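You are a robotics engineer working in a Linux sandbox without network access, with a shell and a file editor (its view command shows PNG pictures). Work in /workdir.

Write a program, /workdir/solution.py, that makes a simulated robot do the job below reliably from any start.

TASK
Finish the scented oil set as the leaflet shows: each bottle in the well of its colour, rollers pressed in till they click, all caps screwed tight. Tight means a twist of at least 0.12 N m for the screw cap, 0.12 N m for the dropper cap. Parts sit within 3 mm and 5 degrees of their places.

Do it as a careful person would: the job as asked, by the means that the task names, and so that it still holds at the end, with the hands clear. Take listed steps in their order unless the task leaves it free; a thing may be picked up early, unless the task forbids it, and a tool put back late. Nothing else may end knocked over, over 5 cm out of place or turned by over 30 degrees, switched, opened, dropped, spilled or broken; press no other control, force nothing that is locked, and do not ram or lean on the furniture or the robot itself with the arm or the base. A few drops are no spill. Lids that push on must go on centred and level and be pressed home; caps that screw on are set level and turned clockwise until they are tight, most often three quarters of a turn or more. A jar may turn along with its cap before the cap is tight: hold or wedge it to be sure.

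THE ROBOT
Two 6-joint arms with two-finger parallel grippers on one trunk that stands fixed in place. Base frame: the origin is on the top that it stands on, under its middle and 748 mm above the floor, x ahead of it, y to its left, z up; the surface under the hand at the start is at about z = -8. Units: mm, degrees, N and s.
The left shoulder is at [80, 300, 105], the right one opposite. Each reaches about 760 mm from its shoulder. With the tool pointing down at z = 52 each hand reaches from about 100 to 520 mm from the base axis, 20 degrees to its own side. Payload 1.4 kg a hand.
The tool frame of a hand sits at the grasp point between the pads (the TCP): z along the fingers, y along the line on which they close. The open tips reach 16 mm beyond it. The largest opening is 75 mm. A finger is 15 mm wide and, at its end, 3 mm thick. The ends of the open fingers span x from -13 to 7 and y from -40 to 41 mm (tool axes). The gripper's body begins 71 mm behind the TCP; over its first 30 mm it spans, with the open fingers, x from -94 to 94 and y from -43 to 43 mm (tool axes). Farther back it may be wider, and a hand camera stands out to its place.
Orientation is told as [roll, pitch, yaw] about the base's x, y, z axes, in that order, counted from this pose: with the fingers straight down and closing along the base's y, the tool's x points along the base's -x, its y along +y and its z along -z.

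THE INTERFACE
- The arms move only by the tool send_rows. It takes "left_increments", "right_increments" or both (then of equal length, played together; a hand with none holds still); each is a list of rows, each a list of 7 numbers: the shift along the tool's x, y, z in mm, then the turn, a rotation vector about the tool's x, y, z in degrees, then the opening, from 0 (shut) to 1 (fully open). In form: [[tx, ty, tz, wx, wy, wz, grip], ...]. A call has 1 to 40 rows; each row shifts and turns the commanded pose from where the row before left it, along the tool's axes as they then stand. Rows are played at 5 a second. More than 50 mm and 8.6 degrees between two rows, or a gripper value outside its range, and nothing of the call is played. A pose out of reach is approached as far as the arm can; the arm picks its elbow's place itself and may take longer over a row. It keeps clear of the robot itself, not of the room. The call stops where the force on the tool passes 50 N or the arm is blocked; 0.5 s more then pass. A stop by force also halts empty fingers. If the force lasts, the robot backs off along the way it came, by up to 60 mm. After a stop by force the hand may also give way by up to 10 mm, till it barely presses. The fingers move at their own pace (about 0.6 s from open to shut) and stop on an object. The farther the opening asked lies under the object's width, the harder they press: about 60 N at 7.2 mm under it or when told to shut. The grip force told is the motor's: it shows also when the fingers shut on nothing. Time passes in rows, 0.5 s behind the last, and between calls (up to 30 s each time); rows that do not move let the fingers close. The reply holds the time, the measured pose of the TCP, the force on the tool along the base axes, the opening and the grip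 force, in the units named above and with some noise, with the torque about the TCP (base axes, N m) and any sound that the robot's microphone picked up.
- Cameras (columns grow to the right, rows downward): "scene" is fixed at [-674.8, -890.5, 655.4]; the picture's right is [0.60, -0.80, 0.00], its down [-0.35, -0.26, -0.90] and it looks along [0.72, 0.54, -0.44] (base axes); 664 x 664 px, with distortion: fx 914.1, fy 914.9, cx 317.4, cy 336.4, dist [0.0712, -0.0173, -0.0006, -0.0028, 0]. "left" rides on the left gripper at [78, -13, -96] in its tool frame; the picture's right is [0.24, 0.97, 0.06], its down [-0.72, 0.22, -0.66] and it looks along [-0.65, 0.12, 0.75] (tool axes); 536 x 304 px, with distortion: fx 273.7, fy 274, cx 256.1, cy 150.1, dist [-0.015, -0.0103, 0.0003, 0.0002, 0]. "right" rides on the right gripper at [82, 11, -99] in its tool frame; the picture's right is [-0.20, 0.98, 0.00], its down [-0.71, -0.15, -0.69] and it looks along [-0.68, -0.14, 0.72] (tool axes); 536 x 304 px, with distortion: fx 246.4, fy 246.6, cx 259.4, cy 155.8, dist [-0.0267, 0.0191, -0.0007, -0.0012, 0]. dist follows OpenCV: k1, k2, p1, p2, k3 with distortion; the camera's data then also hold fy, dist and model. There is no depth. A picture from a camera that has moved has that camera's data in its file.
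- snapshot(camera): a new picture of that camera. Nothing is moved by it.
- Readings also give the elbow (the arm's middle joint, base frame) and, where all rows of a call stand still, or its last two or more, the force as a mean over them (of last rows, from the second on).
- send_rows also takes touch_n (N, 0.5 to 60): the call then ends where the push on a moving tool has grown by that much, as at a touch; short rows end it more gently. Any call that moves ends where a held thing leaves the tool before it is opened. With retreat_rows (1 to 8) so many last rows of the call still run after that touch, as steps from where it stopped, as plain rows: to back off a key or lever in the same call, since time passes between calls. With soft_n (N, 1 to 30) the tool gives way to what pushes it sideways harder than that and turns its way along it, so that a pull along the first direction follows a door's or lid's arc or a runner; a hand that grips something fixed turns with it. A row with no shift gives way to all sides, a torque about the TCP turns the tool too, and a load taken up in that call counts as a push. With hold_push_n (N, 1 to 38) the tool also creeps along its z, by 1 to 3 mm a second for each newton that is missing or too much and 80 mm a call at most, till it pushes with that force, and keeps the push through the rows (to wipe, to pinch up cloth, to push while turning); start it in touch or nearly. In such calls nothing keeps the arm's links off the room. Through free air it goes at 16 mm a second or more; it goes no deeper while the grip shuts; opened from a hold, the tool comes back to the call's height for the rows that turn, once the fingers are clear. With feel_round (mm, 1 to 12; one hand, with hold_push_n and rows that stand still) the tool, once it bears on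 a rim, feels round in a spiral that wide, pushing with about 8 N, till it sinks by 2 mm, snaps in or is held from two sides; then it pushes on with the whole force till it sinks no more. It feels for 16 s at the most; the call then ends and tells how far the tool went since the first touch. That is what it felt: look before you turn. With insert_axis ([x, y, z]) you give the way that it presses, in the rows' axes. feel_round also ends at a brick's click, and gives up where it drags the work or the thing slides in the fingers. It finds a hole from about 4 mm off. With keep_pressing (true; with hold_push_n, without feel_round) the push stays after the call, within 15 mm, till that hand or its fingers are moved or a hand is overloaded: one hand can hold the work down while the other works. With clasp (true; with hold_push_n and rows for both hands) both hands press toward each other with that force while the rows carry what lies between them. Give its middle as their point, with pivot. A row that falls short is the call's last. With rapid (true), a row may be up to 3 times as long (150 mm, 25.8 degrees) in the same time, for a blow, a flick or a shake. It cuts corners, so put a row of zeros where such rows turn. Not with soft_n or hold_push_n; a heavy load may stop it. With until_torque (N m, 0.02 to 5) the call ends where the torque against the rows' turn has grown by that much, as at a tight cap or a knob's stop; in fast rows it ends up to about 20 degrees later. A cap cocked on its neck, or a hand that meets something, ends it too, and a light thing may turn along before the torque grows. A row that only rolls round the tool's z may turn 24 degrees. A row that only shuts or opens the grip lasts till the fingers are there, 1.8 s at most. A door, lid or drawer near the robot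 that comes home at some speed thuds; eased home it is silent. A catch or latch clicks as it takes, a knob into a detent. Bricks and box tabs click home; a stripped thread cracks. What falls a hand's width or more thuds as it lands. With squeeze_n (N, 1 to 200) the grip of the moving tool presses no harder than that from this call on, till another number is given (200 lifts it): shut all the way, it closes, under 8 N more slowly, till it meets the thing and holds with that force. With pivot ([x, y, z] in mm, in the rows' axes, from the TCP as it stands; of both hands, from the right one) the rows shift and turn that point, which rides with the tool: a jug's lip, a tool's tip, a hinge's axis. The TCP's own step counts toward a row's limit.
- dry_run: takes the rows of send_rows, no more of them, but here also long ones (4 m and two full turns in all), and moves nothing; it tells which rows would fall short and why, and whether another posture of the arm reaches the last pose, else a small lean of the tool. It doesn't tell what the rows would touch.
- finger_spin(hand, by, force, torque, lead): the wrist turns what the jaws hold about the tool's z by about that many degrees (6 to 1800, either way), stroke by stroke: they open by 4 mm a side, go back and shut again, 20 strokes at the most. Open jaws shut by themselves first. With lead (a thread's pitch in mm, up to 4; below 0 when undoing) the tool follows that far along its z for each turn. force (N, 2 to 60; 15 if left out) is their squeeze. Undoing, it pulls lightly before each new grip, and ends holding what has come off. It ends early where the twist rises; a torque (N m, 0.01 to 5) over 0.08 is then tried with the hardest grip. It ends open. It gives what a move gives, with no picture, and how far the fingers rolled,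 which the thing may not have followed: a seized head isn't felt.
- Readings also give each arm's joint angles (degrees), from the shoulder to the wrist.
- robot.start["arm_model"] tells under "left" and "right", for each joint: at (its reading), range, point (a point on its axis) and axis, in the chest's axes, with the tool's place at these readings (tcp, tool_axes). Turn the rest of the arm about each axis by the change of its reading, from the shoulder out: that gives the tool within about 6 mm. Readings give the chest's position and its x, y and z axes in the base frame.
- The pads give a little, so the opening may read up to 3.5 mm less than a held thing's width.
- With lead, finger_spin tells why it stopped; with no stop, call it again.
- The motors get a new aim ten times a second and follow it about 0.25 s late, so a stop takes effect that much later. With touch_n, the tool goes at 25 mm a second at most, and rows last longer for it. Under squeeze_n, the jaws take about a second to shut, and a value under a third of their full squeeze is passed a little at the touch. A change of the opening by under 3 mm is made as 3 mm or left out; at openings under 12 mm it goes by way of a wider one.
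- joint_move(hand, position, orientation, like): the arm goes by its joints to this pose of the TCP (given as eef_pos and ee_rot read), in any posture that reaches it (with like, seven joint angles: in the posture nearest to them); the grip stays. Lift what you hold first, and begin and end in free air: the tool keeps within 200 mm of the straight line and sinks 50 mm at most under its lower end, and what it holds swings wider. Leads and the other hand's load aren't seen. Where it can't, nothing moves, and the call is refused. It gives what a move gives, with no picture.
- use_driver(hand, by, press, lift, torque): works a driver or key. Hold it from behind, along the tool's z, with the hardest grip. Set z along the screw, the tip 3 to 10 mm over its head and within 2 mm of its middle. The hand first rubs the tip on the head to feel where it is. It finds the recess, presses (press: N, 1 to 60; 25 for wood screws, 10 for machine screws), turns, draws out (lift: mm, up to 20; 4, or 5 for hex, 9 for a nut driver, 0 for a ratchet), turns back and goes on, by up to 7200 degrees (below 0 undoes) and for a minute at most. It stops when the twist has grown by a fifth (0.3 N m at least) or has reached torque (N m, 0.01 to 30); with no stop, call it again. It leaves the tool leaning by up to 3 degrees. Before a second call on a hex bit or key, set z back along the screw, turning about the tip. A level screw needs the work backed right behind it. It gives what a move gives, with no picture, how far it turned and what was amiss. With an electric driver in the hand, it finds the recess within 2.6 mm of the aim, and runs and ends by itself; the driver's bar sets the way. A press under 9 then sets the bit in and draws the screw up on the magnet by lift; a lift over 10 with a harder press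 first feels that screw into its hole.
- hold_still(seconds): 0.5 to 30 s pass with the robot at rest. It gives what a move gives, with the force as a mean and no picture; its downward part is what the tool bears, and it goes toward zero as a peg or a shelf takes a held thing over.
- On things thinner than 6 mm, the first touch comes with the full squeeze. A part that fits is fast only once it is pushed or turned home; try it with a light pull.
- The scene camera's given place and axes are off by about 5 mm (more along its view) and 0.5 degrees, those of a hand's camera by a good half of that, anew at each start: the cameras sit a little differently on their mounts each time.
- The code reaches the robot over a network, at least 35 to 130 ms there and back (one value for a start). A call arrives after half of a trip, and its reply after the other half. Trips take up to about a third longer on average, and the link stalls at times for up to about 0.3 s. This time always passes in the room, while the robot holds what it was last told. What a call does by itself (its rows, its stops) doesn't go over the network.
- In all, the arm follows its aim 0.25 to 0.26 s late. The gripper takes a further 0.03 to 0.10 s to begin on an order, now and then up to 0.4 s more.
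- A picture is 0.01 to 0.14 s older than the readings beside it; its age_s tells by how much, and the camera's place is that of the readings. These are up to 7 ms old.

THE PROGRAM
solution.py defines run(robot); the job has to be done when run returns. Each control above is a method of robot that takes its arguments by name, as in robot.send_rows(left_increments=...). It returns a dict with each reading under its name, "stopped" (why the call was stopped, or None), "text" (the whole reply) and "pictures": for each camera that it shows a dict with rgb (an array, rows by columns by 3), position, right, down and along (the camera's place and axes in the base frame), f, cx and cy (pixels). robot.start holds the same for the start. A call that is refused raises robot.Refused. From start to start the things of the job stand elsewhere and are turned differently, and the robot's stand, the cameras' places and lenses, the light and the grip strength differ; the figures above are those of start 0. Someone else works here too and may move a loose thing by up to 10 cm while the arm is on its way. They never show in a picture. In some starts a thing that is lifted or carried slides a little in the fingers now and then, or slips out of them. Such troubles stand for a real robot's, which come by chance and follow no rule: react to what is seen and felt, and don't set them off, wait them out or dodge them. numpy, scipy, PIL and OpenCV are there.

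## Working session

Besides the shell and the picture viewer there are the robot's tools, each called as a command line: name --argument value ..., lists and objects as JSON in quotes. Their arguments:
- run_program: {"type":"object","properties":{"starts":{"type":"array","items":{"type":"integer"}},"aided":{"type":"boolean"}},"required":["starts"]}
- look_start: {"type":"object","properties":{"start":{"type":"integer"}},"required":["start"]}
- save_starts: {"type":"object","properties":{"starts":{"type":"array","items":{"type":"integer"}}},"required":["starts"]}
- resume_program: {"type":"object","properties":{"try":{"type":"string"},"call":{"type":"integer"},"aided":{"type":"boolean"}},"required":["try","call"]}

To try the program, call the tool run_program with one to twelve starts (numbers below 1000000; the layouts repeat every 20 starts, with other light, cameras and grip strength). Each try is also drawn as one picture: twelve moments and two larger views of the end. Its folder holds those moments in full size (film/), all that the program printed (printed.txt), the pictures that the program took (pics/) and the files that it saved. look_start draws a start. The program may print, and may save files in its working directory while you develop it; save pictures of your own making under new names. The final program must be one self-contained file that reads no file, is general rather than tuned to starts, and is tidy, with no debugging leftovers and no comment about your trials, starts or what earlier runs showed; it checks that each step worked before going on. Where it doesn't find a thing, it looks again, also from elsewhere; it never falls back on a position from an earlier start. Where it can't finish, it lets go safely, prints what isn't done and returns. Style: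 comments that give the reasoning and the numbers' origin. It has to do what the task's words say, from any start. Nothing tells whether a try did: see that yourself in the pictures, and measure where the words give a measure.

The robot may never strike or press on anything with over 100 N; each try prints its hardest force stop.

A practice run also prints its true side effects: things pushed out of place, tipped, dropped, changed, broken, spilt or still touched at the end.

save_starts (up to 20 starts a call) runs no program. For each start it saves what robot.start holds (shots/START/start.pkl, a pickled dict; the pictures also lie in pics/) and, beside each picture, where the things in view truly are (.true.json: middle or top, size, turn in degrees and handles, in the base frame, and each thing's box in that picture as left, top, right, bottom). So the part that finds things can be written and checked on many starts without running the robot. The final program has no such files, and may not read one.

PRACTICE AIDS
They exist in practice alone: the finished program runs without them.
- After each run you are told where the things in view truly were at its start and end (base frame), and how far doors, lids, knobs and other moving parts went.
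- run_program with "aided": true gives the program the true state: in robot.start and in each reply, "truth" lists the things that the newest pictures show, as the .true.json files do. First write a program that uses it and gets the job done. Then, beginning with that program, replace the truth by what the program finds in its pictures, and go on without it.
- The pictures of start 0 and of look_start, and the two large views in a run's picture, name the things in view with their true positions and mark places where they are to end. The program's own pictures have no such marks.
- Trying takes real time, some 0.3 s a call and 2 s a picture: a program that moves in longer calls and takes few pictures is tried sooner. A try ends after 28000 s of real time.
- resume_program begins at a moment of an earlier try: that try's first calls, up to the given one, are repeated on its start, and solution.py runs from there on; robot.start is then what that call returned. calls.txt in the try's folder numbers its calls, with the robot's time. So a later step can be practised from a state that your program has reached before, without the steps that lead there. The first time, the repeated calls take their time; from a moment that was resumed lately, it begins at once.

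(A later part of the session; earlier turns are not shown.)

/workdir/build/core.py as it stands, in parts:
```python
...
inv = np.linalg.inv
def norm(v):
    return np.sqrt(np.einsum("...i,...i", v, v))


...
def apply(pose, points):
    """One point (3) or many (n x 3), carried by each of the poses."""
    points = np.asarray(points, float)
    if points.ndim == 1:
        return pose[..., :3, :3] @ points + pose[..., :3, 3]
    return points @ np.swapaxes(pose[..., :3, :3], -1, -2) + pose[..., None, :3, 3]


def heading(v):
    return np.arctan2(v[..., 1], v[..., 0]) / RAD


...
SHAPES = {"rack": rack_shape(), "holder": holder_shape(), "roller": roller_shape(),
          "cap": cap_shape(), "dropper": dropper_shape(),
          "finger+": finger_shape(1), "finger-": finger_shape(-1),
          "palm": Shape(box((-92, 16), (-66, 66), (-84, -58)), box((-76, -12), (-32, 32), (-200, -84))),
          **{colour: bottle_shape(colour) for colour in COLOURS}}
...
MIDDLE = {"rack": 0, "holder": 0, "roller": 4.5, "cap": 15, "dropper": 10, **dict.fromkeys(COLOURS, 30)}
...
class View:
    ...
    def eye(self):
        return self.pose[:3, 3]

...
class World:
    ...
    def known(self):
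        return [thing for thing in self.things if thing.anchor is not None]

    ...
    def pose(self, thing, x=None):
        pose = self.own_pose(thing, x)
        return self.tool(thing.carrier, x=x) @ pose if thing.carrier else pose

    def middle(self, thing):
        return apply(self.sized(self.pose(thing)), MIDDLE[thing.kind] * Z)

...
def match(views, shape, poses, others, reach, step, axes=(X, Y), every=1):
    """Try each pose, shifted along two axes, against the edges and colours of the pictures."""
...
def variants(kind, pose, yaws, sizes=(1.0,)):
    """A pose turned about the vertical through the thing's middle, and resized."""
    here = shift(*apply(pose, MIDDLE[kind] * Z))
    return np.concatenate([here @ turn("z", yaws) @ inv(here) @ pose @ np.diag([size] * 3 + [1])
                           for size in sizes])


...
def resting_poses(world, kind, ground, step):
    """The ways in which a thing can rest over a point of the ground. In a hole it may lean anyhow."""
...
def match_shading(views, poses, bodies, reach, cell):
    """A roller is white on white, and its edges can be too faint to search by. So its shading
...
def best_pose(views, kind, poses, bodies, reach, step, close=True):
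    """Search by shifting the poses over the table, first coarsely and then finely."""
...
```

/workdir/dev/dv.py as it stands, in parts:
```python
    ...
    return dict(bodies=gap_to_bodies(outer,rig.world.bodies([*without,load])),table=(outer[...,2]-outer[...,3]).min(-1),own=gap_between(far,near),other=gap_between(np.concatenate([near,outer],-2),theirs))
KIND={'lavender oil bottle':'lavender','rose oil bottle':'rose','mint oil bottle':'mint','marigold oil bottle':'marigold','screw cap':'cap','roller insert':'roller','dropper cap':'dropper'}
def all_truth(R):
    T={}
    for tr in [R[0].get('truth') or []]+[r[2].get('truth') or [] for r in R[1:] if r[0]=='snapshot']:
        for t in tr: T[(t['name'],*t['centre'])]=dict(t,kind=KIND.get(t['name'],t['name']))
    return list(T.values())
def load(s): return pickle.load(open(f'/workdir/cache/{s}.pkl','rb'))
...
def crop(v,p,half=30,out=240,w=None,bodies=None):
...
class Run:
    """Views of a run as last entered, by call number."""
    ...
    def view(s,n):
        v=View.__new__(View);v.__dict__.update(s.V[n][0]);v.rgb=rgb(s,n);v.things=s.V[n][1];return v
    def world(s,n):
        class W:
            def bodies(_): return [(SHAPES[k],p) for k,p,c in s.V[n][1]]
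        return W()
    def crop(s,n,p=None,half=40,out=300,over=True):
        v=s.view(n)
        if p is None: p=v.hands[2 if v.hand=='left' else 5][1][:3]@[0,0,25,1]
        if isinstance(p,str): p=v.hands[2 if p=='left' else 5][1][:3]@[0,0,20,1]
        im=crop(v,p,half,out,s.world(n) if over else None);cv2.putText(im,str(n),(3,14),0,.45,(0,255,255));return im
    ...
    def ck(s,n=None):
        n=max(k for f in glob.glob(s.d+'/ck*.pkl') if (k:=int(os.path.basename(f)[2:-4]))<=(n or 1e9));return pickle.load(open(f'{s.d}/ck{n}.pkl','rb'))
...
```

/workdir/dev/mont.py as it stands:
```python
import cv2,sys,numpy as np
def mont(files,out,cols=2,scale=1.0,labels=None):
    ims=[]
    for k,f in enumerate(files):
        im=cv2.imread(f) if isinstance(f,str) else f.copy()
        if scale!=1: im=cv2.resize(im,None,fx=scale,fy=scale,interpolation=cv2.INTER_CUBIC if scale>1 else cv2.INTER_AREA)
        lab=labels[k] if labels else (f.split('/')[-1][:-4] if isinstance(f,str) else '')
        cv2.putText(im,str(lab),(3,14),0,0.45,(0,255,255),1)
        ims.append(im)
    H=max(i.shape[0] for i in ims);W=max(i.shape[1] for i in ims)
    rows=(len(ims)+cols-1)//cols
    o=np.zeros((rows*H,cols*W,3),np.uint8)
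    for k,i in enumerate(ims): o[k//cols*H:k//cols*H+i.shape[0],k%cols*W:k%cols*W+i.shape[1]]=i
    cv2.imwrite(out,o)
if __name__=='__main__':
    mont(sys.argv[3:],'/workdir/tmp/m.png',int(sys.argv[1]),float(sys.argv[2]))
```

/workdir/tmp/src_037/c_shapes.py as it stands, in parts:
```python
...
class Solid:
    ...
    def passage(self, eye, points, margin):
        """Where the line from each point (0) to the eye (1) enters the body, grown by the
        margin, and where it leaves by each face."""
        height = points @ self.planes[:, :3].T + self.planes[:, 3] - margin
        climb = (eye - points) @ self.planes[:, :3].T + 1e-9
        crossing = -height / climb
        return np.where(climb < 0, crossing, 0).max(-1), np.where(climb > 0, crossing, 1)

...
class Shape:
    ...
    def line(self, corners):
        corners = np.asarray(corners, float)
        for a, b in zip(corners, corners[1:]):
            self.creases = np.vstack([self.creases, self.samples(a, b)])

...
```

```bash
cd /workdir && cat src/d_world.py
```

```text
# ----------------------------------------------------------------------------------------
# Pictures, and the estimate of where everything is.
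# ----------------------------------------------------------------------------------------
# Colours: hue with its leeway in degrees, then saturation and brightness (the table's is 1),
# each as the value that doesn't fit at all and the value that fits fully.
TINTS = {"dark": (0, 180, (-1, 0), (0.65, 0.42)), "black": (0, 180, (0.5, 0.3), (0.6, 0.45)),
         "white": (0, 180, (0.28, 0.16), (0.45, 0.65)), "pale": (0, 180, (0.36, 0.22), (0.3, 0.48)),
         "warm": (35, 28, (0.2, 0.35), (0.2, 0.35)),
         "lavender": (272, 21, (0.12, 0.27), (0.25, 0.4)), "rose": (340, 21, (0.12, 0.27), (0.25, 0.4)),
         "mint": (127, 38, (0.12, 0.27), (0.25, 0.4)), "marigold": (30, 17, (0.12, 0.27), (0.25, 0.4))}


def ramp(value, zero, one):
    return np.clip((value - zero) / (one - zero), 0, 1)


def pixels_at(image, uv):
    flat = uv.reshape(-1, uv.shape[-2], 2).astype(np.float32)
    found = cv2.remap(image, flat, None, cv2.INTER_LINEAR, borderMode=cv2.BORDER_REPLICATE)
    return found.reshape(uv.shape[:-1] + image.shape[2:])


def kept_awhile(method):
    """A property that is stored for the last few pictures only, as it takes megabytes."""
    return property(functools.lru_cache(2)(method))


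class View:
    """One picture of a hand camera, with the readings of both arms at that moment."""

    def __init__(self, hand, picture, postures):
        self.hand, self.postures, self.rgb = hand, postures, picture["rgb"]
        self.focal = np.array([picture["f"], picture.get("fy", picture["f"])])
        self.centre = np.array([picture["cx"], picture["cy"]])
        self.distortion = picture.get("dist", np.zeros(5))
        self.size = np.array(self.rgb.shape[1::-1])
        self.pose = None  # the camera's place, set by World
        self.hands = []  # the grippers as they stood, for what they hide

    @property
    def eye(self):
        return self.pose[:3, 3]

    @kept_awhile
    def image(self):
        """Colours as shares of the table's, which takes out the light and the camera's cast.
        The table is the brighter part of what is smooth and nearly grey."""
        image = cv2.GaussianBlur(self.rgb.astype(np.float32), (0, 0), 0.7)
        small = image[::4, ::4].reshape(-1, 3)
        small = small[small.min(1) > 0.55 * small.max(1)]
        level = small.mean(1)
        return image / np.median(small[level >= 0.7 * np.percentile(level, 90)], 0)

    @kept_awhile
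    def slopes(self):
        return [cv2.Sobel(self.image, -1, *order, scale=1 / 8) for order in ((1, 0), (0, 1))]

    @property
    def busy(self):
        return cv2.magnitude(*(cv2.cvtColor(slope, cv2.COLOR_RGB2GRAY) for slope in self.slopes))

    def edge_maps(self):
        """For eight directions across an edge, how much each pixel looks like one (0 to 255)."""
        maps = []
        for angle in np.arange(8) * np.pi / 8:
            strength = edge_strength(*self.slopes, np.cos(angle), np.sin(angle))
            crest = strength / (cv2.dilate(strength, np.ones((3, 3))) + 1e-6)
            maps.append(255 * crest ** 2 * strength ** 2 / (strength ** 2 + 0.025 ** 2))
        return np.array(maps, np.uint8)

    def tints(self):
        return cv2.cvtColor(cv2.convertScaleAbs(self.image, alpha=160), cv2.COLOR_RGB2HSV_FULL)

    def colour(self, name):
        """How well each pixel fits a colour (0 to 255)."""
        hue, leeway, saturation, brightness = TINTS[name]
        levels = np.arange(256)
        fits = np.dstack([ramp(np.abs((levels * 360 / 256 - hue + 180) % 360 - 180), leeway + 15, leeway),
                          ramp(levels / 255, *saturation), 255 * ramp(levels / 160, *brightness)])
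        return functools.reduce(np.multiply, cv2.split(cv2.LUT(self.tints, fits.astype(np.float32))))

    def project(self, points):
        """Pixel places of points, and whether they are inside the picture."""
        local = apply(inv(self.pose), points)
        x, y = np.moveaxis(local[..., :2] / np.maximum(local[..., 2:], 1), -1, 0)
        k1, k2, p1, p2, k3 = self.distortion
        r2 = np.minimum(x * x + y * y, 3)  # the lens model folds back outside the picture
        bulge = 1 + r2 * (k1 + r2 * (k2 + r2 * k3))
        uv = np.stack([x * bulge + 2 * p1 * x * y + p2 * (r2 + 2 * x * x),
                       y * bulge + 2 * p2 * x * y + p1 * (r2 + 2 * y * y)], -1)
        uv = uv * self.focal + self.centre
        return uv, (local[..., 2] > 20) & (r2 < 3) & np.all((uv > 3) & (uv < self.size - 4), -1)

    def shows(self, points, bodies=(), margin=1.5):
        return self.project(points)[1] & ~hidden(self.eye, points, [*bodies, *self.hands], margin)

    def rays(self, uv):
        """Unit vectors from the camera through pixel places."""
        flat = cv2.undistortPoints(((uv - self.centre) / self.focal)[:, None], np.eye(3), np.array(self.distortion))
        return unit(np.insert(flat[:, 0], 2, 1, axis=1)) @ self.pose[:3, :3].T

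    def across(self, points, directions):
        """Pixel places of edge points, and unit vectors across the edges."""
        uv = self.project(points)[0]
        along = unit(self.project(points + 0.1 * directions)[0] - uv)
        return uv, along[:, ::-1] * [1, -1]

    def find_edges(self, uv, across, reach):
        """How far across from each place the picture has an edge, and how clear it is."""
        steps = np.arange(-reach - 0.5, reach + 0.6, 0.5)
        places = uv[:, None] + steps[:, None] * across[:, None]
        strength = edge_strength(*(pixels_at(s, places) for s in self.slopes),
                                 across[:, 0, None, None], across[:, 1, None, None])
        before, here, after = strength[:, :-2], strength[:, 1:-1], strength[:, 2:]
        crest = (here > before) & (here >= after)
        best = (crest * np.sqrt(here) * np.exp(-(steps[1:-1] / reach) ** 2)).argmax(1)
        before, here, after, crest = (a[np.arange(len(uv)), best] for a in (before, here, after, crest))
        fine = 0.25 * (after - before) / np.maximum(2 * here - before - after, 1e-6)
        return steps[best + 1] + crest * fine, crest * ramp(here, 0.012, 0.04)


def edge_strength(slope_x, slope_y, cos, sin):
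    """The change of colour across a direction, less that along it."""
    cos, sin = np.float32(cos), np.float32(sin)
    across, along = slope_x * cos + slope_y * sin, slope_y * cos - slope_x * sin
    return np.sqrt(np.maximum((across * across - 2 * along * along) @ np.ones(3, np.float32), 0))


class Thing:
    """Something on the table or, with a carrier, in that hand. Its pose is the anchor,
    nudged by six numbers of the estimate."""

    def __init__(self, kind, slot):
        self.kind, self.slot, self.shape = kind, slot, SHAPES[kind]
        self.anchor = self.spread = self.carrier = self.last_seen = None


# What lies between the motors' readings and the truth: (usual value, spread) of each term.
ARM_ERRORS = {
    "base": ([0, 0, 1, 0, -1.2, 0], [4, 4, 6, 0.3, 0.5, 0.3]),  # against the table's top, z = 0
    "zero": (0, [1, 0.6, 0.6, 2.5, 2, 2.5]),  # of each joint, degrees
    "gain": (0, 0.0015),
    "sag": ([0, 0.06, 0.045, 0.41, 0.82, 0.82], [0, 0.03, 0.03, 0.15, 0.25, 0]),  # degrees a N m
    "play": ([0.14, 0.03, 0.02, 0.03, 0.03, 0.05], 0.025),  # a link trails its motor
    "mount": (0, [2.3, 2.3, 4, 0.25, 0.25, 0.2]),  # of the camera
    "slack": (0, [0.06, 0.05, 0.05, 0.06, 0.06, 0.08]),  # the rest, new with each posture
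}
SURPRISE = 100  # a fit that asks for more change than this has most likely taken the wrong edges


class World:
    """A Kalman filter over the arms' errors, the set's scale and the poses of all things.

    The hands are some degrees off their readings, and the parts need a fraction of a
    millimetre. So every picture is fitted with the edges of the known shapes, which
    corrects the arm and the things together.
    """

    def __init__(self, start):
        self.x, self.cov = np.zeros(0), np.zeros((0, 0))
        self.scale_slot = self.reserve([1.0], [0.05])
        self.slots = {hand: {name: self.reserve(np.zeros(6) + usual, np.zeros(6) + spread)
                             for name, (usual, spread) in ARM_ERRORS.items()} for hand in SIDE}
        self.usual, self.first_doubt = self.x.copy(), np.diag(self.cov).copy()
        self.mounts, self.postures, self.things = {}, {}, []
        self.fixtures = list(ROBOT_BASE)  # what is only in the way: shapes and their poses
        self.table = np.full(MAP.shape[:2], 999.0)  # each place's distance from the free part's end
        for hand in SIDE:
            picture = start["pictures"][hand]
            camera = shift(*picture["position"])
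            axes = np.stack([picture[name] for name in ("right", "down", "along")], 1)
            camera[:3, :3] = Rotation.from_matrix(axes).as_matrix()
            self.mounts[hand] = inv(read_tool(start, hand)) @ camera

    def reserve(self, values, spreads):
        slot = np.arange(len(values)) + len(self.x)
        self.x = np.append(self.x, values)
        self.cov = np.pad(self.cov, (0, len(values)))
        self.cov[slot, slot] = np.square(spreads)
        return slot

    @property
    def scale(self):
        return self.x[self.scale_slot[0]]

    def add(self, kind):
        self.things.append(Thing(kind, self.reserve(np.zeros(6), np.zeros(6))))
        return self.things[-1]

    def put(self, thing, pose, spread, carrier=None):
        """Start afresh on a thing. Pose and spread are in the table's or the carrier's axes."""
        thing.anchor, thing.spread, thing.carrier = pose, spread, carrier
        self.x[thing.slot] = self.cov[thing.slot] = self.cov[:, thing.slot] = 0
        root = np.kron(np.eye(2), pose[:3, :3].T) * spread
        self.cov[np.ix_(thing.slot, thing.slot)] = root @ root.T

    def lose(self, thing):
        if thing.anchor is not None:
            thing.last_seen = self.middle(thing) * [1, 1, 0]
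        thing.anchor = thing.carrier = None

    def pin(self, thing):
        """Measure all else from this thing, by taking its pose as exact."""
        shared = self.cov[:, thing.slot]
        self.cov -= shared @ np.linalg.pinv(shared[thing.slot], 1e-9) @ shared.T

    @contextlib.contextmanager
    def reconsidering(self):
        """To go over the same pictures again, now from close to the answer: the estimate is
        doubted as at first, and at the end its head start is taken out of the result."""
        count = len(self.usual)
        head_start = (self.x[:count] - self.usual) / (self.first_doubt + 1e-12)
        self.cov[:count] = self.cov[:, :count] = 0
        self.cov[:count, :count] = np.diag(self.first_doubt)
        yield
        self.x -= self.cov[:, :count] @ head_start

    def known(self):
        return [thing for thing in self.things if thing.anchor is not None]

    def set_posture(self, hand, posture):
        """Take an arm's new readings. The farther it went, the less of its slack is known."""
        old, self.postures[hand] = self.postures.get(hand, posture), posture
        slot = self.slots[hand]["slack"]
        kept = np.exp(-np.abs(posture.q - old.q).max() / 15) * np.where(posture.way == old.way, 1, 0.8)
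        self.x[slot] *= kept
        self.cov[slot] *= kept[:, None]
        self.cov[:, slot] *= kept
        self.cov[slot, slot] += (1 - kept ** 2) * np.square(ARM_ERRORS["slack"][1])

    def joint_errors(self, hand, q, way, x):
        term = {name: x[..., slot] for name, slot in self.slots[hand].items()}
        return (term["zero"] + term["slack"] + term["gain"] * (q - [0, 10, 90, 60, 90, 0])
                + term["sag"] * weight_torques(hand, q) - term["play"] * way)

    def base(self, hand, x):
        foot = shift(*shoulder(hand)[:2])
        return foot @ nudge(x[..., self.slots[hand]["base"]]) @ inv(foot)

    def frames(self, hand, q=None, x=None):
        """Where the links truly are, at these readings or at the present ones."""
        x, posture = self.x if x is None else x, self.postures[hand]
        q, base = posture.q if q is None else q, self.base(hand, x)
        return [base @ frame for frame in links(hand, q + self.joint_errors(hand, q, posture.way, x))]

    def tool(self, hand, x=None):
        return self.frames(hand, x=x)[-1]

    def joints(self, hand, tool):
        """The readings at which the tool is truly at this pose."""
        true = joints_for(hand, inv(self.base(hand, self.x)) @ tool)
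        q = true - self.x[self.slots[hand]["zero"]]
        return true - self.joint_errors(hand, q, self.postures[hand].way, self.x)

    def mount(self, hand, x=None):
        return self.mounts[hand] @ nudge((self.x if x is None else x)[..., self.slots[hand]["mount"]])

    def camera(self, hand, x=None):
        return self.tool(hand, x=x) @ self.mount(hand, x)

    def own_pose(self, thing, x=None):
        return thing.anchor @ nudge((self.x if x is None else x)[..., thing.slot])

    def pose(self, thing, x=None):
        pose = self.own_pose(thing, x)
        return self.tool(thing.carrier, x=x) @ pose if thing.carrier else pose

    def middle(self, thing):
        return apply(self.sized(self.pose(thing)), MIDDLE[thing.kind] * Z)

    def sized(self, pose, x=None):
        """A pose that also brings a shape to the set's scale."""
        scale = (self.x if x is None else x)[..., self.scale_slot, None]
        return pose * (scale * [1, 1, 1, 0] + [0, 0, 0, 1])

    def gripper(self, hand, x=None):
        """Shapes and poses of two fingers and the rest of the gripper."""
        tool, half = self.tool(hand, x=x), self.postures[hand].width / 2
        return [(SHAPES["finger+"], tool @ shift(y=half)), (SHAPES["finger-"], tool @ shift(y=-half)),
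                (SHAPES["palm"], tool)]

    def bodies(self, without=()):
        return self.fixtures + [(thing.shape, self.sized(self.pose(thing)))
                                for thing in self.known() if thing not in without]

    def enter(self, view):
        """Go to the moment of a picture."""
        for hand, posture in view.postures.items():
            self.set_posture(hand, posture)
        view.pose = self.camera(view.hand)
        view.hands = self.gripper("left") + self.gripper("right")

    def doubt(self, view, thing):
        """By how many millimetres a thing may be off where the camera expects it."""
        spread = np.sqrt(np.abs(np.diag(self.cov))) + 1e-9
        trials = self.x + np.vstack([0 * spread, np.diag(spread)])
        places = (inv(self.camera(view.hand, trials)) @ self.pose(thing, trials))[:, :3, 3]
        slopes = (places[1:] - places[0]) / spread[:, None]
        return np.sqrt(np.trace(slopes.T @ self.cov @ slopes))

    def fit(self, view, thing, found_at, limit=np.inf):
        """Correct the estimate by the edges of a thing, from the pose at which a search saw it."""
        others = self.bodies([thing]) + view.hands
        target = (thing.shape, lambda x: self.sized(self.pose(thing, x), x), others, found_at)
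        return self.fit_shapes(view, [target], (3, 3, 2, 1.5), limit)

    def fit_fingers(self, view, hand=None):
        """Its own fingers show how a camera sits on the hand; those of the other hand tie the
        two arms together."""
        self.enter(view)
        hand, reach, limit = (hand, 6, SURPRISE) if hand else (view.hand, 12, np.inf)
        parts, targets = self.gripper(hand), []
        view.hands = self.gripper(OTHER[hand])
        for k in (0, 1):
            (shape, pose), others = parts[k], [parts[1 - k], parts[2], *self.bodies()]
            found = match([view], shape, pose[None], others, reach, 0.5, view.pose[:3, :2].T)
            log("  finger", found.score, int(found.count), (found.pose - pose)[:3, 3])  # DEV
            if found.score > 0.3:
                targets.append((shape, lambda x, k=k: self.gripper(hand, x)[k][1], others + view.hands, found.pose))
        return bool(targets) and self.fit_shapes(view, targets, (4, 4, 3, 2, 1.5), limit)

    def fit_shapes(self, view, targets, reaches, limit):
        """The filter's update, repeated with ever less reach for the edges. It is dropped if it
        moves the estimate by more than a limit, in squared standard deviations."""
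        prior, count = self.x.copy(), len(self.x)
        step = 1e-3 * np.sqrt(np.abs(np.diag(self.cov))) + 1e-9
        trials = prior + np.vstack([np.zeros(count), np.diag(step)])
        to_camera = inv(self.camera(view.hand, trials))
        changes = [to_camera @ place(trials) for _, place, _, _ in targets]
        changes = [(c[1:, :3] - c[0, :3]).reshape(count, 12) / step[:, None] for c in changes]
        for round_, reach in enumerate(reaches):
            normal, pull = np.zeros((count, count)), np.zeros(count)
            for (shape, place, others, found_at), change in zip(targets, changes):
                slopes, offsets, clear, noise = self.edge_rows(view, shape, place(self.x), others, change,
                                                               reach, None if round_ else found_at)
                if found_at is None or round_:
                    clear = clear / (1 + (offsets / (0.4 * reach)) ** 2) ** 2
                # Neighbouring edge points share their errors: all of a thing's count as 25 at most.
                weights = clear / noise ** 2 * min(0.5, 25 / (clear.sum() + 1e-6))
                normal += slopes.T @ (weights[:, None] * slopes)
                pull += slopes.T @ (weights * offsets)
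            cov = np.linalg.solve(np.eye(count) + self.cov @ normal, self.cov)
            pull += normal @ (self.x - prior)
            self.x = prior + cov @ pull
            view.pose = self.camera(view.hand)
        self.surprise = (self.x - prior) @ (pull - normal @ (self.x - prior))  # DEV
        likely = (self.x - prior) @ (pull - normal @ (self.x - prior)) < limit
        if not likely: log("  REJECT", self.surprise)  # DEV
        self.x, self.cov = (self.x, (cov + cov.T) / 2) if likely else (prior, self.cov)
        self.enter(view)
        return likely

    def edge_rows(self, view, shape, pose, others, change, reach, found_at):
        """For a shape's visible edge points: how each would move with the estimate, and how
        far off the picture shows it."""
        edges, shown = visible_edges(view, shape, pose, others)
        own = edges[shown, :3]
        if len(own) < 4:
            return np.zeros((0, len(self.x))), np.zeros(0), np.zeros(0), 1.0
        uv, across = view.across(apply(pose, own), edges[shown, 3:] @ pose[:3, :3].T)
        if found_at is None:
            offsets, clear = view.find_edges(uv, across, reach)
        else:
            offsets = np.sum(across * (view.project(apply(found_at, own))[0] - uv), 1)
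            clear = np.ones(len(uv))
        local = apply(inv(view.pose) @ pose, own)
        sideways = across * view.focal / local[:, 2:]
        moves = np.hstack([sideways, -np.sum(sideways * local[:, :2], 1)[:, None] / local[:, 2:]])
        lever = np.hstack([own, np.ones((len(own), 1))])
        noise = np.hypot(0.36, 0.15 * view.focal[0] / local[:, 2])  # pixels; the shapes are good to 0.15 mm
        self.last = (shown, moves, uv, across)  # DEV
        return (moves[:, :, None] * lever[:, None]).reshape(-1, 12) @ change.T, offsets, clear, noise


def hidden(eye, points, bodies, margin=1.5):
    """Whether any of the bodies lies between the eye and each point."""
    rays, covered = unit(points - eye), np.zeros(len(points), bool)
    for shape, pose in bodies:
        centre = apply(pose, shape.bounds.centre) - eye
        passes = centre @ centre - np.maximum(rays @ centre, 0) ** 2
        near = ~covered & (passes < (1.15 * shape.bounds.radius + margin) ** 2)
        if near.any():
            back = inv(pose)
            covered[near] = shape.hides(apply(back, eye), apply(back, points[near]), margin)
    return covered


def in_sight(view, shape, pose, own, others, wanted=True):
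    """Which of a shape's own points the picture shows, at one pose or at each of several."""
    eye, points = apply(inv(pose), view.eye), apply(pose, own)
    shown = wanted & view.project(points)[1]
    if shown.any():
        shown &= ~shape.hides(eye[..., None, :], own, -0.55)
        shown[shown] = ~hidden(view.eye, points[shown], others)
    return shown


def visible_edges(view, shape, pose, others, every=1):
    eye = apply(inv(pose), view.eye)
    edges, exists = shape.edges(eye)
    edges, exists = edges[..., ::every, :], exists[..., ::every]
    broadside = np.abs(np.sum(unit(edges[..., :3] - eye[..., None, :]) * edges[..., 3:], -1)) < 0.95
    return edges, in_sight(view, shape, pose, edges[..., :3], others, exists & broadside)


def visible_spots(view, shape, pose, others, name):
    """A spot that is seen at a grazing angle blends with what is behind it. Sunk a little
    into the thing, such a spot is still inside after 3 mm toward the eye."""
    eye, sunk = apply(inv(pose), view.eye)[..., None, :], shape.spots[name] * [0.93, 0.93, 1]
    facing = ~shape.hides(eye, sunk + 3 * unit(eye - sunk), 0)
    return in_sight(view, shape, pose, shape.spots[name], others, facing)


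Match = collections.namedtuple("Match", "score pose edges colour count")
# Scores for a thing where it is expected, for one that is sought, and for one that is plain to see.
SEEN, FOUND, PLAIN = 0.25, 0.3, 0.36


def match(views, shape, poses, others, reach, step, axes=(X, Y), every=1):
    """Try each pose, shifted along two axes, against the edges and colours of the pictures."""
    steps = step * np.arange(-round(reach / step), round(reach / step) + 1)
    shifts = np.stack(grid(steps, steps)).astype(np.float32)
    names = ["edges", *shape.spots]
    sums = {name: np.zeros((len(poses), shifts.shape[1])) for name in names}
    counts = {name: np.zeros((len(poses), 1)) for name in names}
    for view, name in itertools.product(views, names):
        if name == "edges":
            edges, shown = visible_edges(view, shape, poses, others + view.hands, every)
            points = apply(poses, edges[..., :3])[shown]
            directions = (edges[..., 3:] @ np.swapaxes(poses[:, :3, :3], 1, 2))[shown]
            uv, across = view.across(points, directions)
            maps, layer = view.edge_maps, np.round(heading(across) / 22.5).astype(int) % 8
        else:
            shown = visible_spots(view, shape, poses, others + view.hands, name)
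            points = apply(poses, shape.spots[name])[shown]
            uv = view.project(points)[0]
            maps, layer = view.colour(name), np.zeros(len(uv), int)
        moves = np.stack([view.project(points + axis)[0] - uv for axis in axes], -1)
        u, v = (np.clip(moves[:, k].astype(np.float32) @ shifts + (uv[:, k, None] + 0.5).astype(np.float32),
                        0, view.size[k] - 1).astype(np.int32) for k in (0, 1))
        values = maps.ravel()[(layer[:, None] * view.size[1] + v) * view.size[0] + u]
        owner = np.arange(len(poses))[:, None] == np.nonzero(shown)[0]
        sums[name] += owner.astype(np.float32) @ values / 255
        counts[name] += shown.sum(1, keepdims=True)
    edges = sums["edges"] / (counts["edges"] + 8)  # a few points can fit by chance
    colour = np.ones_like(edges)
    for name in shape.spots:
        colour *= (sums[name] + 2.4) / (counts[name] + 3)  # what is unseen counts as 0.8
    score = edges * np.sqrt(colour)
    best = np.unravel_index(score.argmax(), score.shape)
    pose = shift(*(shifts[:, best[1]] @ np.array(axes))) @ poses[best[0]]
    return Match(score[best], pose, edges[best], colour[best], counts["edges"][best[0], 0])
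```

```bash
cd /workdir && cat > tmp/q47.py <<'E'
import sys;sys.path[:0]=['/workdir/build','/workdir/dev']
from dv import *
R=Run('037_start47');job=R.ck(642);w=job.world
print([(t.kind,w.middle(t).round(1)) for t in w.known()])
T=all_truth(R.R[:3]+[r for r in R.R[640:660]])
print([(t['kind'],t['centre']) for t in T][:40])
g=np.array([345.,91,0])
for ns in ([188,190,192],[644,646,648],[644,646,648,650],[644,646,648,650,652],[646,648,650,652],[664,666,668],[666,668,670]):
    V=[R.view(n) for n in ns];poses=resting_poses(w,'roller',g,10)
    r=match_shading(V,poses,w.bodies(),13,.75);f=best_pose(V,'roller',poses,w.bodies(),13,1.0)
    print(ns,round(r.score,2),round(f.score,2),round(f.edges,2),apply(f.pose,MIDDLE['roller']*Z),round(heading(f.pose[:3,2])),f.pose[2,2].round(2))
for n in [637,644,646,648,650,652,664,666,668,670,672]:
    V=[R.view(n)]
    r=match_shading(V,poses,w.bodies(),13,.75)
    print(n,round(r.score,2),apply(r.pose,MIDDLE['roller']*Z),round(heading(r.pose[:3,2])),r.pose[2,2].round(2),V[0].hand,V[0].eye.round())
E
python3 tmp/q47.py 2>&1 | cut -c1-900
```

```text
[('rack', array([276.2, 155.8,   0. ])), ('holder', array([387.6, -96.6,   0. ])), ('lavender', array([266.8, 241.3,  33.8])), ('rose', array([278.8, 185.7,  33.6])), ('mint', array([289.4, 130.1,  33.7])), ('marigold', array([301.6,  74.1,  34.1])), ('cap', array([144.6, 156.4,  10.8])), ('cap', array([ 473.2, -232. ,   10.6])), ('cap', array([254.1,  -5.1,  10.9])), ('dropper', array([115.9,  79.1,  11.8])), ('roller', array([266.6, 241. ,  75.2])), ('roller', array([289.3, 130.1,  74.8]))]
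[('rose', [234.0, 368.0, 24.0]), ('mint', [372.0, 203.0, 24.0]), ('roller', [353.0, 89.0, -1.0]), ('cap', [153.0, 161.0, 2.0]), ('roller', [226.0, -253.0, -1.0]), ('cap', [258.0, -5.0, 2.0]), ('roller', [428.0, 65.0, -1.0]), ('cap', [471.0, -238.0, 2.0]), ('dropper', [132.0, 90.0, 3.0]), ('leaflet', [623.0, 119.0, 131.0]), ('lavender jar', [673.0, -317.0, 53.0]), ('mint jar', [754.0, -205.0, 68.0]), ('camomile jar', [550.0, 680.0, 68.0]), ('lavender', [276.0, 242.0, 29.0]), ('rose', [287.0, 186.0, 29.0]), ('mint', [296.0, 130.0, 29.0]), ('marigold', [307.0, 74.0, 31.0]), ('roller', [276.0, 242.0, 64.0]), ('roller', [296.0, 130.0, 64.0])]
[188, 190, 192] 0.08 0.18 0 [349.5   87.25   6.94] -170 0.0
[644, 646, 648] 0.13 0.27 0.27 [346.05  91.6    6.94] 103 0.0
[644, 646, 648, 650] 0.13 0.27 0.27 [345.9   91.6    6.94] 103 0.0
[644, 646, 648, 650, 652] 0.12 0.25 0 [347.25  91.75   6.94] 100 0.0
[646, 648, 650, 652] 0.17 0.31 0.27 [346.2   91.75   6.94] 99 0.0
[664, 666, 668] 0.11 0.22 0 [347.25  88.     6.94] 20 0.0
[666, 668, 670] 0.16 0.28 0 [348.    91.75   6.94] 80 0.0
637 0.38 [349.5   91.75   7.1 ] 120 -0.65 left [279.  58. 171.]
644 0.29 [352.5   93.25   6.94] 160 0.0 left [241. 110. 135.]
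646 0.41 [344.25  91.     6.94] 110 0.0 left [467.  68. 157.]
648 0.39 [348.75  92.5    6.94] 90 0.0 left [322.  20. 155.]
650 0.25 [345.75  91.     7.1 ] 130 -0.65 left [391. 213. 109.]
652 0.21 [349.5   91.     6.94] 100 0.0 left [302. 209. 155.]
664 0.29 [352.5  92.5   7.1] -70 -0.65 left [244. 113. 134.]
666 0.22 [347.25  88.75   6.94] -20 0.0 left [398.  31. 155.]
668 0.25 [348.    90.25   6.94] 50 0.0 left [392. 216. 108.]
670 0.3 [349.5   91.75   6.94] 70 0.0 left [323. 164. 155.]
672 0.24 [352.5   86.5    6.94] 170 0.0 left [282.  12. 132.]
```

```bash
cd /workdir && cat > tmp/qc.py <<'E'
import sys;sys.path[:0]=['/workdir/build','/workdir/dev']
from dv import *
import re
out=[]
for d in sorted(glob.glob('/workdir/runs/03[0-7]_start*')):
    try: R=Run(d);job=R.ck()
    except Exception as e: print(d,'skip',repr(e)[:50]);continue
    groups=[]
    for l in R.log:
        m=re.match(r'(\d+) confirm roller \[([^\]]*)\] \[([^\]]*)\]',l)
        if m:
            n=int(m[1]);p=np.array(m[2].split(),float);s=float(m[3].split()[0])
            if groups and np.all(groups[-1][0]==p) and n-groups[-1][1][-1]<8: groups[-1][1].append(n);groups[-1][2].append(s)
            else: groups.append([p,[n],[s]])
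    for p,ns,ss in groups:
        if p[2]!=8: continue
        tr=[t for n in ns for t in (R.R[n][2].get('truth') or []) if t['name']=='roller insert' and norm(np.array(t['centre'])[:2]-p[:2])<24 and t['centre'][2]<25]
        if not R.R[ns[0]][2].get('truth') and not R.R[0].get('truth'): continue
        V=[R.view(n) for n in ns]
        bodies=job.world.fixtures+[(SHAPES[k],P) for k,P,c in V[0].things if not(k=='roller' and norm(P[:2,3]-p[:2])<20)]
        out.append(dict(run=d.split('/')[-1],p=p,ns=ns,ss=ss,true=bool(tr),V=V,bodies=bodies,scale=job.world.scale,tr=tr[:1]))
pickle.dump(out,open('tmp/conf.pkl','wb'))
print(len(out),sum(o['true'] for o in out))
print(collections.Counter((o['true'],len(o['ns'])) for o in out))
E
time python3 tmp/qc.py 2>&1 | tail -8
```

```text
/workdir/runs/031_start22 skip FileNotFoundError(2, 'No such file or directory')
/workdir/runs/032_start22 skip FileNotFoundError(2, 'No such file or directory')
210 138
Counter({(True, 3): 122, (False, 5): 40, (True, 5): 15, (False, 3): 11, (False, 4): 8, (False, 2): 7, (False, 1): 6, (True, 2): 1})
real	0m9.234s
user	0m7.646s
sys	0m1.128s
```

```bash
cd /workdir && cat > tmp/qc2.py <<'E'
import sys;sys.path[:0]=['/workdir/build','/workdir/dev']
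from dv import *
O=pickle.load(open('tmp/conf.pkl','rb'))
class W:
    def __init__(s,k): s.k=k
    def sized(s,p): return p*[s.k,s.k,s.k,1]
res=[]
for o in O:
    V=[v for v,s in zip(o['V'],o['ss']) if s>=.225]
    if len(V)<3: continue
    poses=resting_poses(W(o['scale']),'roller',o['p']*[1,1,0],10)
    r=match_shading(V,poses,o['bodies'],13,.75)
    f=match(V,SHAPES['roller'],variants('roller',r.pose,np.arange(-9,10,3)),o['bodies'],3,.6)
    per=[match_shading([v],r.pose[None],o['bodies'],1.5,.75).score for v in V]
    pe=[match([v],SHAPES['roller'],variants('roller',f.pose,[-3,0,3]),o['bodies'],1.2,.6).score for v in V]
    res.append((o['true'],o['run'],o['ns'][0],o['p'],r.score,f.score,1.45*np.sqrt(r.score*f.score),per,pe))
pickle.dump(res,open('tmp/conf2.pkl','wb'))
for tv in (True,False):
    L=sorted([r for r in res if r[0]==tv],key=lambda r:r[6]*(1 if tv else -1))
    print(tv,len(L))
    for r in L[:22]: print(r[1][:3]+r[1][9:],r[2],r[3][:2].astype(int),*(round(x,2) for x in r[4:7]),np.array(r[7]),np.array(r[8]))
E
time python3 tmp/qc2.py 2>&1 | sed 's/0\././g' | tail -50
```

```text
True 136
03743 695 [392 361] .02 .14 .08 [.   .   .   .19 .37] [.14 .1  .05 .23 .3 ]
03743 1152 [397 348] .07 .19 .17 [.2  .03 .31 .11 .21] [.21 .26 .33 .16 .17]
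03747 738 [349  91] .08 .17 .17 [.31 .   .17 .08 .29] [.21 .14 .15 .2  .22]
03743 799 [397 348] .08 .19 .18 [.19 .13 .1  .3  .12] [.25 .24 .2  .19 .17]
03743 715 [397 348] .09 .2 .19 [.07 .39 .17 .07 .12] [.17 .31 .25 .2  .26]
03747 664 [349  91] .08 .22 .19 [.05 .15 .2  .18 .01] [.26 .26 .18 .3  .19]
03743 949 [398 349] .1 .19 .2 [.17 .29 .06 .31 .2 ] [.22 .24 .18 .29 .18]
03743 1057 [397 348] .12 .16 .2 [.3  .13 .13 .2  .32] [.19 .19 .12 .18 .18]
03747 188 [348  91] .1 .2 .21 [.33 .   .26] [.18 .27 .17]
03321 911 [175  73] .13 .17 .22 [.06 .28 .08 .35] [.2  .19 .15 .3 ]
03747 644 [345  91] .12 .24 .25 [.04 .38 .35 .17 .2 ] [.15 .3  .27 .32 .25]
03321 196 [ 386 -268] .15 .2 .25 [.35 .03 .24] [.2  .23 .23]
03321 731 [ 381 -270] .15 .2 .25 [.03 .38 .37 .05 .23] [.2  .26 .2  .14 .23]
03321 751 [ 389 -272] .14 .22 .26 [.24 .41 .05 .08] [.3  .27 .2  .18]
03743 1132 [392 361] .18 .19 .27 [.3  .15 .34] [.34 .14 .2 ]
03538 496 [  17 -142] .17 .22 .29 [.2  .1  .43] [.19 .26 .28]
03321 873 [ 385 -271] .18 .22 .29 [.03 .32 .46] [.23 .23 .19]
03538 174 [376 215] .23 .18 .3 [.16 .27 .43] [.24 .16 .19]
03538 188 [  20 -142] .19 .28 .33 [.28 .38 .47] [.3  .28 .35]
03321 1057 [165  57] .21 .25 .33 [.32 .6  .21] [.22 .3  .31]
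03538 631 [  18 -145] .17 .33 .34 [.05 .38 .33] [.36 .4  .32]
03321 1113 [166  57] .21 .27 .34 [.27 .61 .2 ] [.19 .33 .33]
False 45
03752 892 [428 359] .67 .38 .73 [.57 .76 .79] [.33 .33 .45]
03632 895 [446 430] .66 .35 .7 [.59 .78 .69] [.26 .37 .4 ]
03752 561 [284 540] .57 .38 .68 [.61 .5  .61] [.36 .28 .49]
03632 938 [428 324] .5 .33 .59 [.29 .65 .75] [.29 .4  .31]
03632 619 [248 540] .39 .31 .5 [.54 .35 .64] [.35 .28 .33]
03747 804 [ 576 -105] .23 .17 .29 [.32 .1  .32 .4  .25] [.26 .14 .14 .18 .22]
03747 750 [ 572 -103] .21 .18 .28 [.32 .3  .15 .31 .14] [.21 .23 .14 .24 .19]
03632 213 [378 427] .15 .12 .19 [.26 .18 .27 .3 ] [.05 .11 .07 .05]
03321 847 [649 464] .15 .11 .19 [.2  .15 .2  .16] [.18 .12 .11 .13]
03321 859 [ 631 -431] .08 .2 .18 [.06 .04 .34 .14] [.19 .17 .26 .25]
03432 263 [ -11 -370] .1 .15 .18 [.12 .19 .2  .21] [.18 .16 .18 .17]
03532 254 [  -8 -372] .08 .16 .16 [.15 .   .15 .19] [.14 .15 .22 .17]
03321 1009 [ 629 -427] .06 .17 .14 [.12 .07 .05 .02 .24] [.16 .23 .12 .16 .27]
03746 188 [-14 543] .07 .12 .14 [.11 .04 .23 .19] [.19 .09 .12 .18]
03743 811 [  54 -640] .09 .09 .13 [.19 .01 .17 .09] [.1  .08 .11 .1 ]
03743 725 [356 257] .06 .12 .12 [.   .17 .04 .18 .22] [.12 .13 .19 .11 .11]
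03743 961 [  69 -631] .06 .12 .12 [.1  .2  .   .07] [.07 .16 .22 .07]
03321 186 [  33 -748] .04 .15 .12 [.01 .18 .16 .1  .  ] [.21 .15 .11 .13 .17]
03752 175 [ -78 -366] .05 .13 .12 [.05 .09 .03 .18 .26] [.12 .15 .17 .18 .13]
03752 257 [ -78 -366] .04 .15 .11 [.08 .2  .04 .04 .05] [.17 .13 .15 .19 .15]
03532 200 [  54 -499] .06 .11 .11 [.02 .01 .21 .15] [.12 .09 .15 .13]
03632 225 [ 719 -369] .05 .13 .11 [.14 .13 .04 .05 .16] [.17 .11 .14 .13 .14]
real	4m2.273s
user	3m53.989s
sys	0m5.876s
```

```bash
cd /workdir && cat > tmp/qc3.py <<'E'
import sys;sys.path[:0]=['/workdir/build','/workdir/dev']
from dv import *
O=pickle.load(open('tmp/conf.pkl','rb'))
class W:
    def __init__(s,k): s.k=k
    def sized(s,p): return p*[s.k,s.k,s.k,1]
rows=[]
for run,n in (('037_start47',644),('037_start47',664),('033_start21',731),('037_start43',715),('037_start47',750)):
    o=[o for o in O if o['run']==run and o['ns'][0]==n][0];row=[]
    for v in o['V']:
        im=crop(v,o['p'],26,190).astype(float);lo,hi=np.percentile(im[50:140,50:140],[1,99.5]);row.append(np.clip((im-lo)/(hi-lo)*220+20,0,255).astype(np.uint8))
    rows.append(np.hstack(row))
cv2.imwrite('tmp/a.png',np.vstack(rows))
E
python3 tmp/qc3.py
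```

```text
(no output)
```

View /workdir/tmp/a.png

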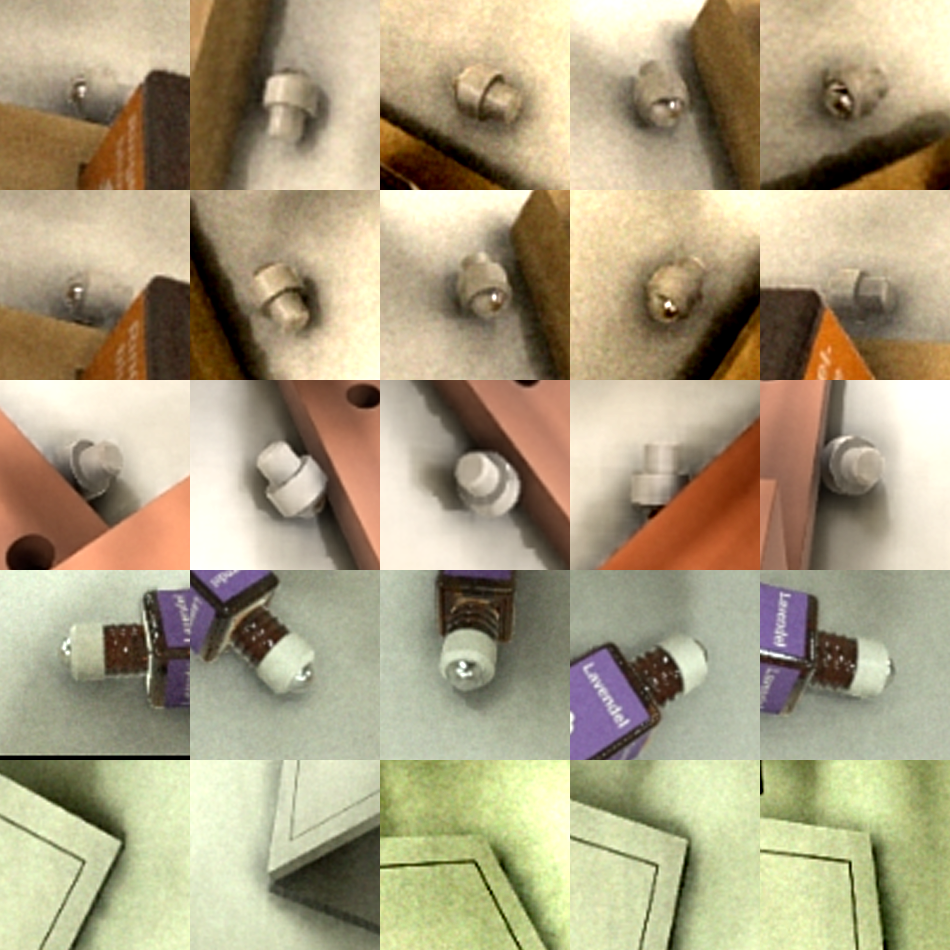

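```bash
cd /workdir && grep -n "roller" src/c_shapes.py | head; cat > tmp/qc4.py <<'E'
import sys;sys.path[:0]=['/workdir/build','/workdir/dev']
from dv import *
O=pickle.load(open('tmp/conf.pkl','rb'));res=pickle.load(open('tmp/conf2.pkl','rb'))
class W:
    def __init__(s,k): s.k=k
    def sized(s,p): return p*[s.k,s.k,s.k,1]
def item(r): return [o for o in O if o['run']==r[1] and o['ns'][0]==r[2]][0]
T=sorted([r for r in res if r[0] and r[1]!='037_start43' and not(r[1]=='033_start21' and r[2]>740)],key=lambda r:r[6])
F=sorted([r for r in res if not r[0] and r[6]<.4],key=lambda r:-r[6])
sets=[T[:9],T[14:120:25],F[:5]]
def make(table=.85,ao=.6,ball=.7,amb=.74,up=.24,crease=0):
    def shaded_roller(eye, points, pose):
        ground = eye + (points - eye) * eye[2] / (eye[2] - points[..., 2:])
        level, nearest = table, np.zeros(points.shape[:-1])
        for radius, z in ((8.3, 5), (5, -4.5)):
            centre = apply(pose, z * Z)
            level = level * (1 - ao * np.minimum(radius ** 2 * centre[2] / norm(ground - centre) ** 3, 1))
        for k,(solid, paleness) in enumerate(zip(SHAPES["roller"].solids, (1, 1, ball))):
            enters, leaves = solid.passage(apply(inv(pose), eye), apply(inv(pose), ground), 0)
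            surface, upward = leaves.min(-1), (solid.planes[:, :3] @ pose[2, :3])[leaves.argmin(-1)]
            under=(solid.planes[:,2]<-.9)[leaves.argmin(-1)]*(k==CREASE)
            front = surface > np.maximum(enters, nearest)
            level[front], nearest[front] = paleness * (amb + up * upward[front])*(1-crease*under[front]), surface[front]
        return level
    return shaded_roller
CREASE=int(np.argmax([s.corners[:,0].max() for s in SHAPES['roller'].solids]))
for kw in eval(sys.argv[1]):
    core.shaded_roller=make(**kw);line=[]
    for S in sets:
        sc=[]
        for r in S:
            o=item(r);V=[v for v,s in zip(o['V'],o['ss']) if s>=.225]
            poses=resting_poses(W(o['scale']),'roller',o['p']*[1,1,0],20)
            sc.append(match_shading(V,poses,o['bodies'],7.5,.75).score)
        line.append(' '.join('%2d'%(100*s) for s in sc))
    print(' | '.join(line),kw,flush=True)
E
(python3 tmp/qc4.py "[{},dict(table=.95),dict(table=1.05),dict(ball=.5),dict(crease=.2)]" > tmp/o1.txt &  python3 tmp/qc4.py "[dict(ao=.4),dict(ao=.8),dict(amb=.83,up=.15),dict(amb=.63,up=.35),dict(table=.95,ball=.5,crease=.2)]" > tmp/o2.txt; wait); cat tmp/o1.txt tmp/o2.txt
```

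```text
107:# The parts' holder: a bar with holes for the rollers, and a tower with one for the dropper.
176:def roller_shape():
241:SHAPES = {"rack": rack_shape(), "holder": holder_shape(), "roller": roller_shape(),
247:MIDDLE = {"rack": 0, "holder": 0, "roller": 4.5, "cap": 15, "dropper": 10, **dict.fromkeys(COLOURS, 30)}
 7  7 10 12 14 14 17 22 18 | 21 47 38 58 50 | 23 20 14 15  8 {}
11 13 15 17 17 18 29 31 31 | 34 47 33 48 41 | 23 20 15 15  8 {'table': 0.95}
16 17 22 21 17 20 41 31 40 | 39 39 22 29 26 | 20 17 23 14  8 {'table': 1.05}
 8  7 11 12 15 15 18 21 19 | 23 40 35 47 42 | 23 20 15 14  8 {'ball': 0.5}
 9  9 12 13 21 21 18 24 20 | 21 47 37 59 48 | 23 18 14 15  8 {'crease': 0.2}
 9  9 12 14 15 15 21 21 24 | 25 46 37 51 46 | 21 18 15 14  8 {'ao': 0.4}
 6  7  8  9 14 12 16 21 14 | 17 45 37 60 50 | 23 20 12 14  6 {'ao': 0.8}
 5  6  8  7 12 12 14 15 10 | 12 40 33 55 48 | 24 21 14 14  7 {'amb': 0.83, 'up': 0.15}
11 13 16 18 15 16 25 27 30 | 31 53 37 54 48 | 20 18 13 14  9 {'amb': 0.63, 'up': 0.35}
13 12 16 17 19 20 29 30 30 | 30 37 28 38 33 | 22 18 20 13  7 {'table': 0.95, 'ball': 0.5, 'crease': 0.2}
```

```bash
cd /workdir && sed -n 176,186p src/c_shapes.py; (python3 tmp/qc4.py "[dict(amb=.63,up=.35,table=t,crease=.15) for t in (.8,.92,1.04)]+[dict(amb=.63,up=.35,table=.92,crease=.15,ball=.85)]" > tmp/o1.txt &  python3 tmp/qc4.py "[dict(amb=.55,up=.43,table=t,crease=.15) for t in (.8,.92,1.04)]+[dict(amb=.63,up=.35,table=.92,crease=.15,ao=.8)]" > tmp/o2.txt; wait); cat tmp/o1.txt tmp/o2.txt
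```

```text
def roller_shape():
    plug = (4.3, -PLUG_LENGTH), (PLUG_RADIUS, -7.2), (PLUG_RADIUS, 0)
    head = (ROLLER_RADIUS, 0), (ROLLER_RADIUS, 7.73), (5.7, 9.3)
    ball = (5, 9.3), (3.1, 11.9), (0.5, 12.8)
    shape = Shape(step=1.2)
    for profile in (plug, head, ball):
        shape.lathe(*profile)
    for radius, z in (plug[0], (PLUG_RADIUS, -0.1), head[0], head[1], ball[0]):
        shape.rim(radius, z)
    shape.spots["pale"] = np.vstack([circle(ROLLER_RADIUS, z, 10) for z in (2, 5.5)]
                                    + [circle(PLUG_RADIUS, -5, 10)])
10 11 14 15 19 18 20 24 24 | 26 53 39 59 51 | 20 17 12 14  9 {'amb': 0.63, 'up': 0.35, 'table': 0.8, 'crease': 0.15}
15 18 23 22 18 18 34 32 39 | 36 51 31 44 40 | 19 16 18 14  9 {'amb': 0.63, 'up': 0.35, 'table': 0.92, 'crease': 0.15}
21 22 30 24 15 19 45 33 48 | 37 38 19 23 23 | 16 14 29 13  8 {'amb': 0.63, 'up': 0.35, 'table': 1.04, 'crease': 0.15}
16 19 24 21 18 18 31 34 36 | 33 59 35 51 44 | 18 15 19 13 11 {'amb': 0.63, 'up': 0.35, 'table': 0.92, 'crease': 0.15, 'ball': 0.85}
12 15 19 19 18 17 25 29 31 | 29 55 37 53 48 | 18 15 12 12 10 {'amb': 0.55, 'up': 0.43, 'table': 0.8, 'crease': 0.15}
19 21 28 24 16 17 38 35 44 | 34 48 28 36 35 | 17 15 18 12 10 {'amb': 0.55, 'up': 0.43, 'table': 0.92, 'crease': 0.15}
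23 23 32 24 14 18 45 34 50 | 34 34 17 21 20 | 14 13 26 12  8 {'amb': 0.55, 'up': 0.43, 'table': 1.04, 'crease': 0.15}
12 14 17 18 18 18 28 33 32 | 35 53 36 54 46 | 21 18 17 15  8 {'amb': 0.63, 'up': 0.35, 'table': 0.92, 'crease': 0.15, 'ao': 0.8}
```

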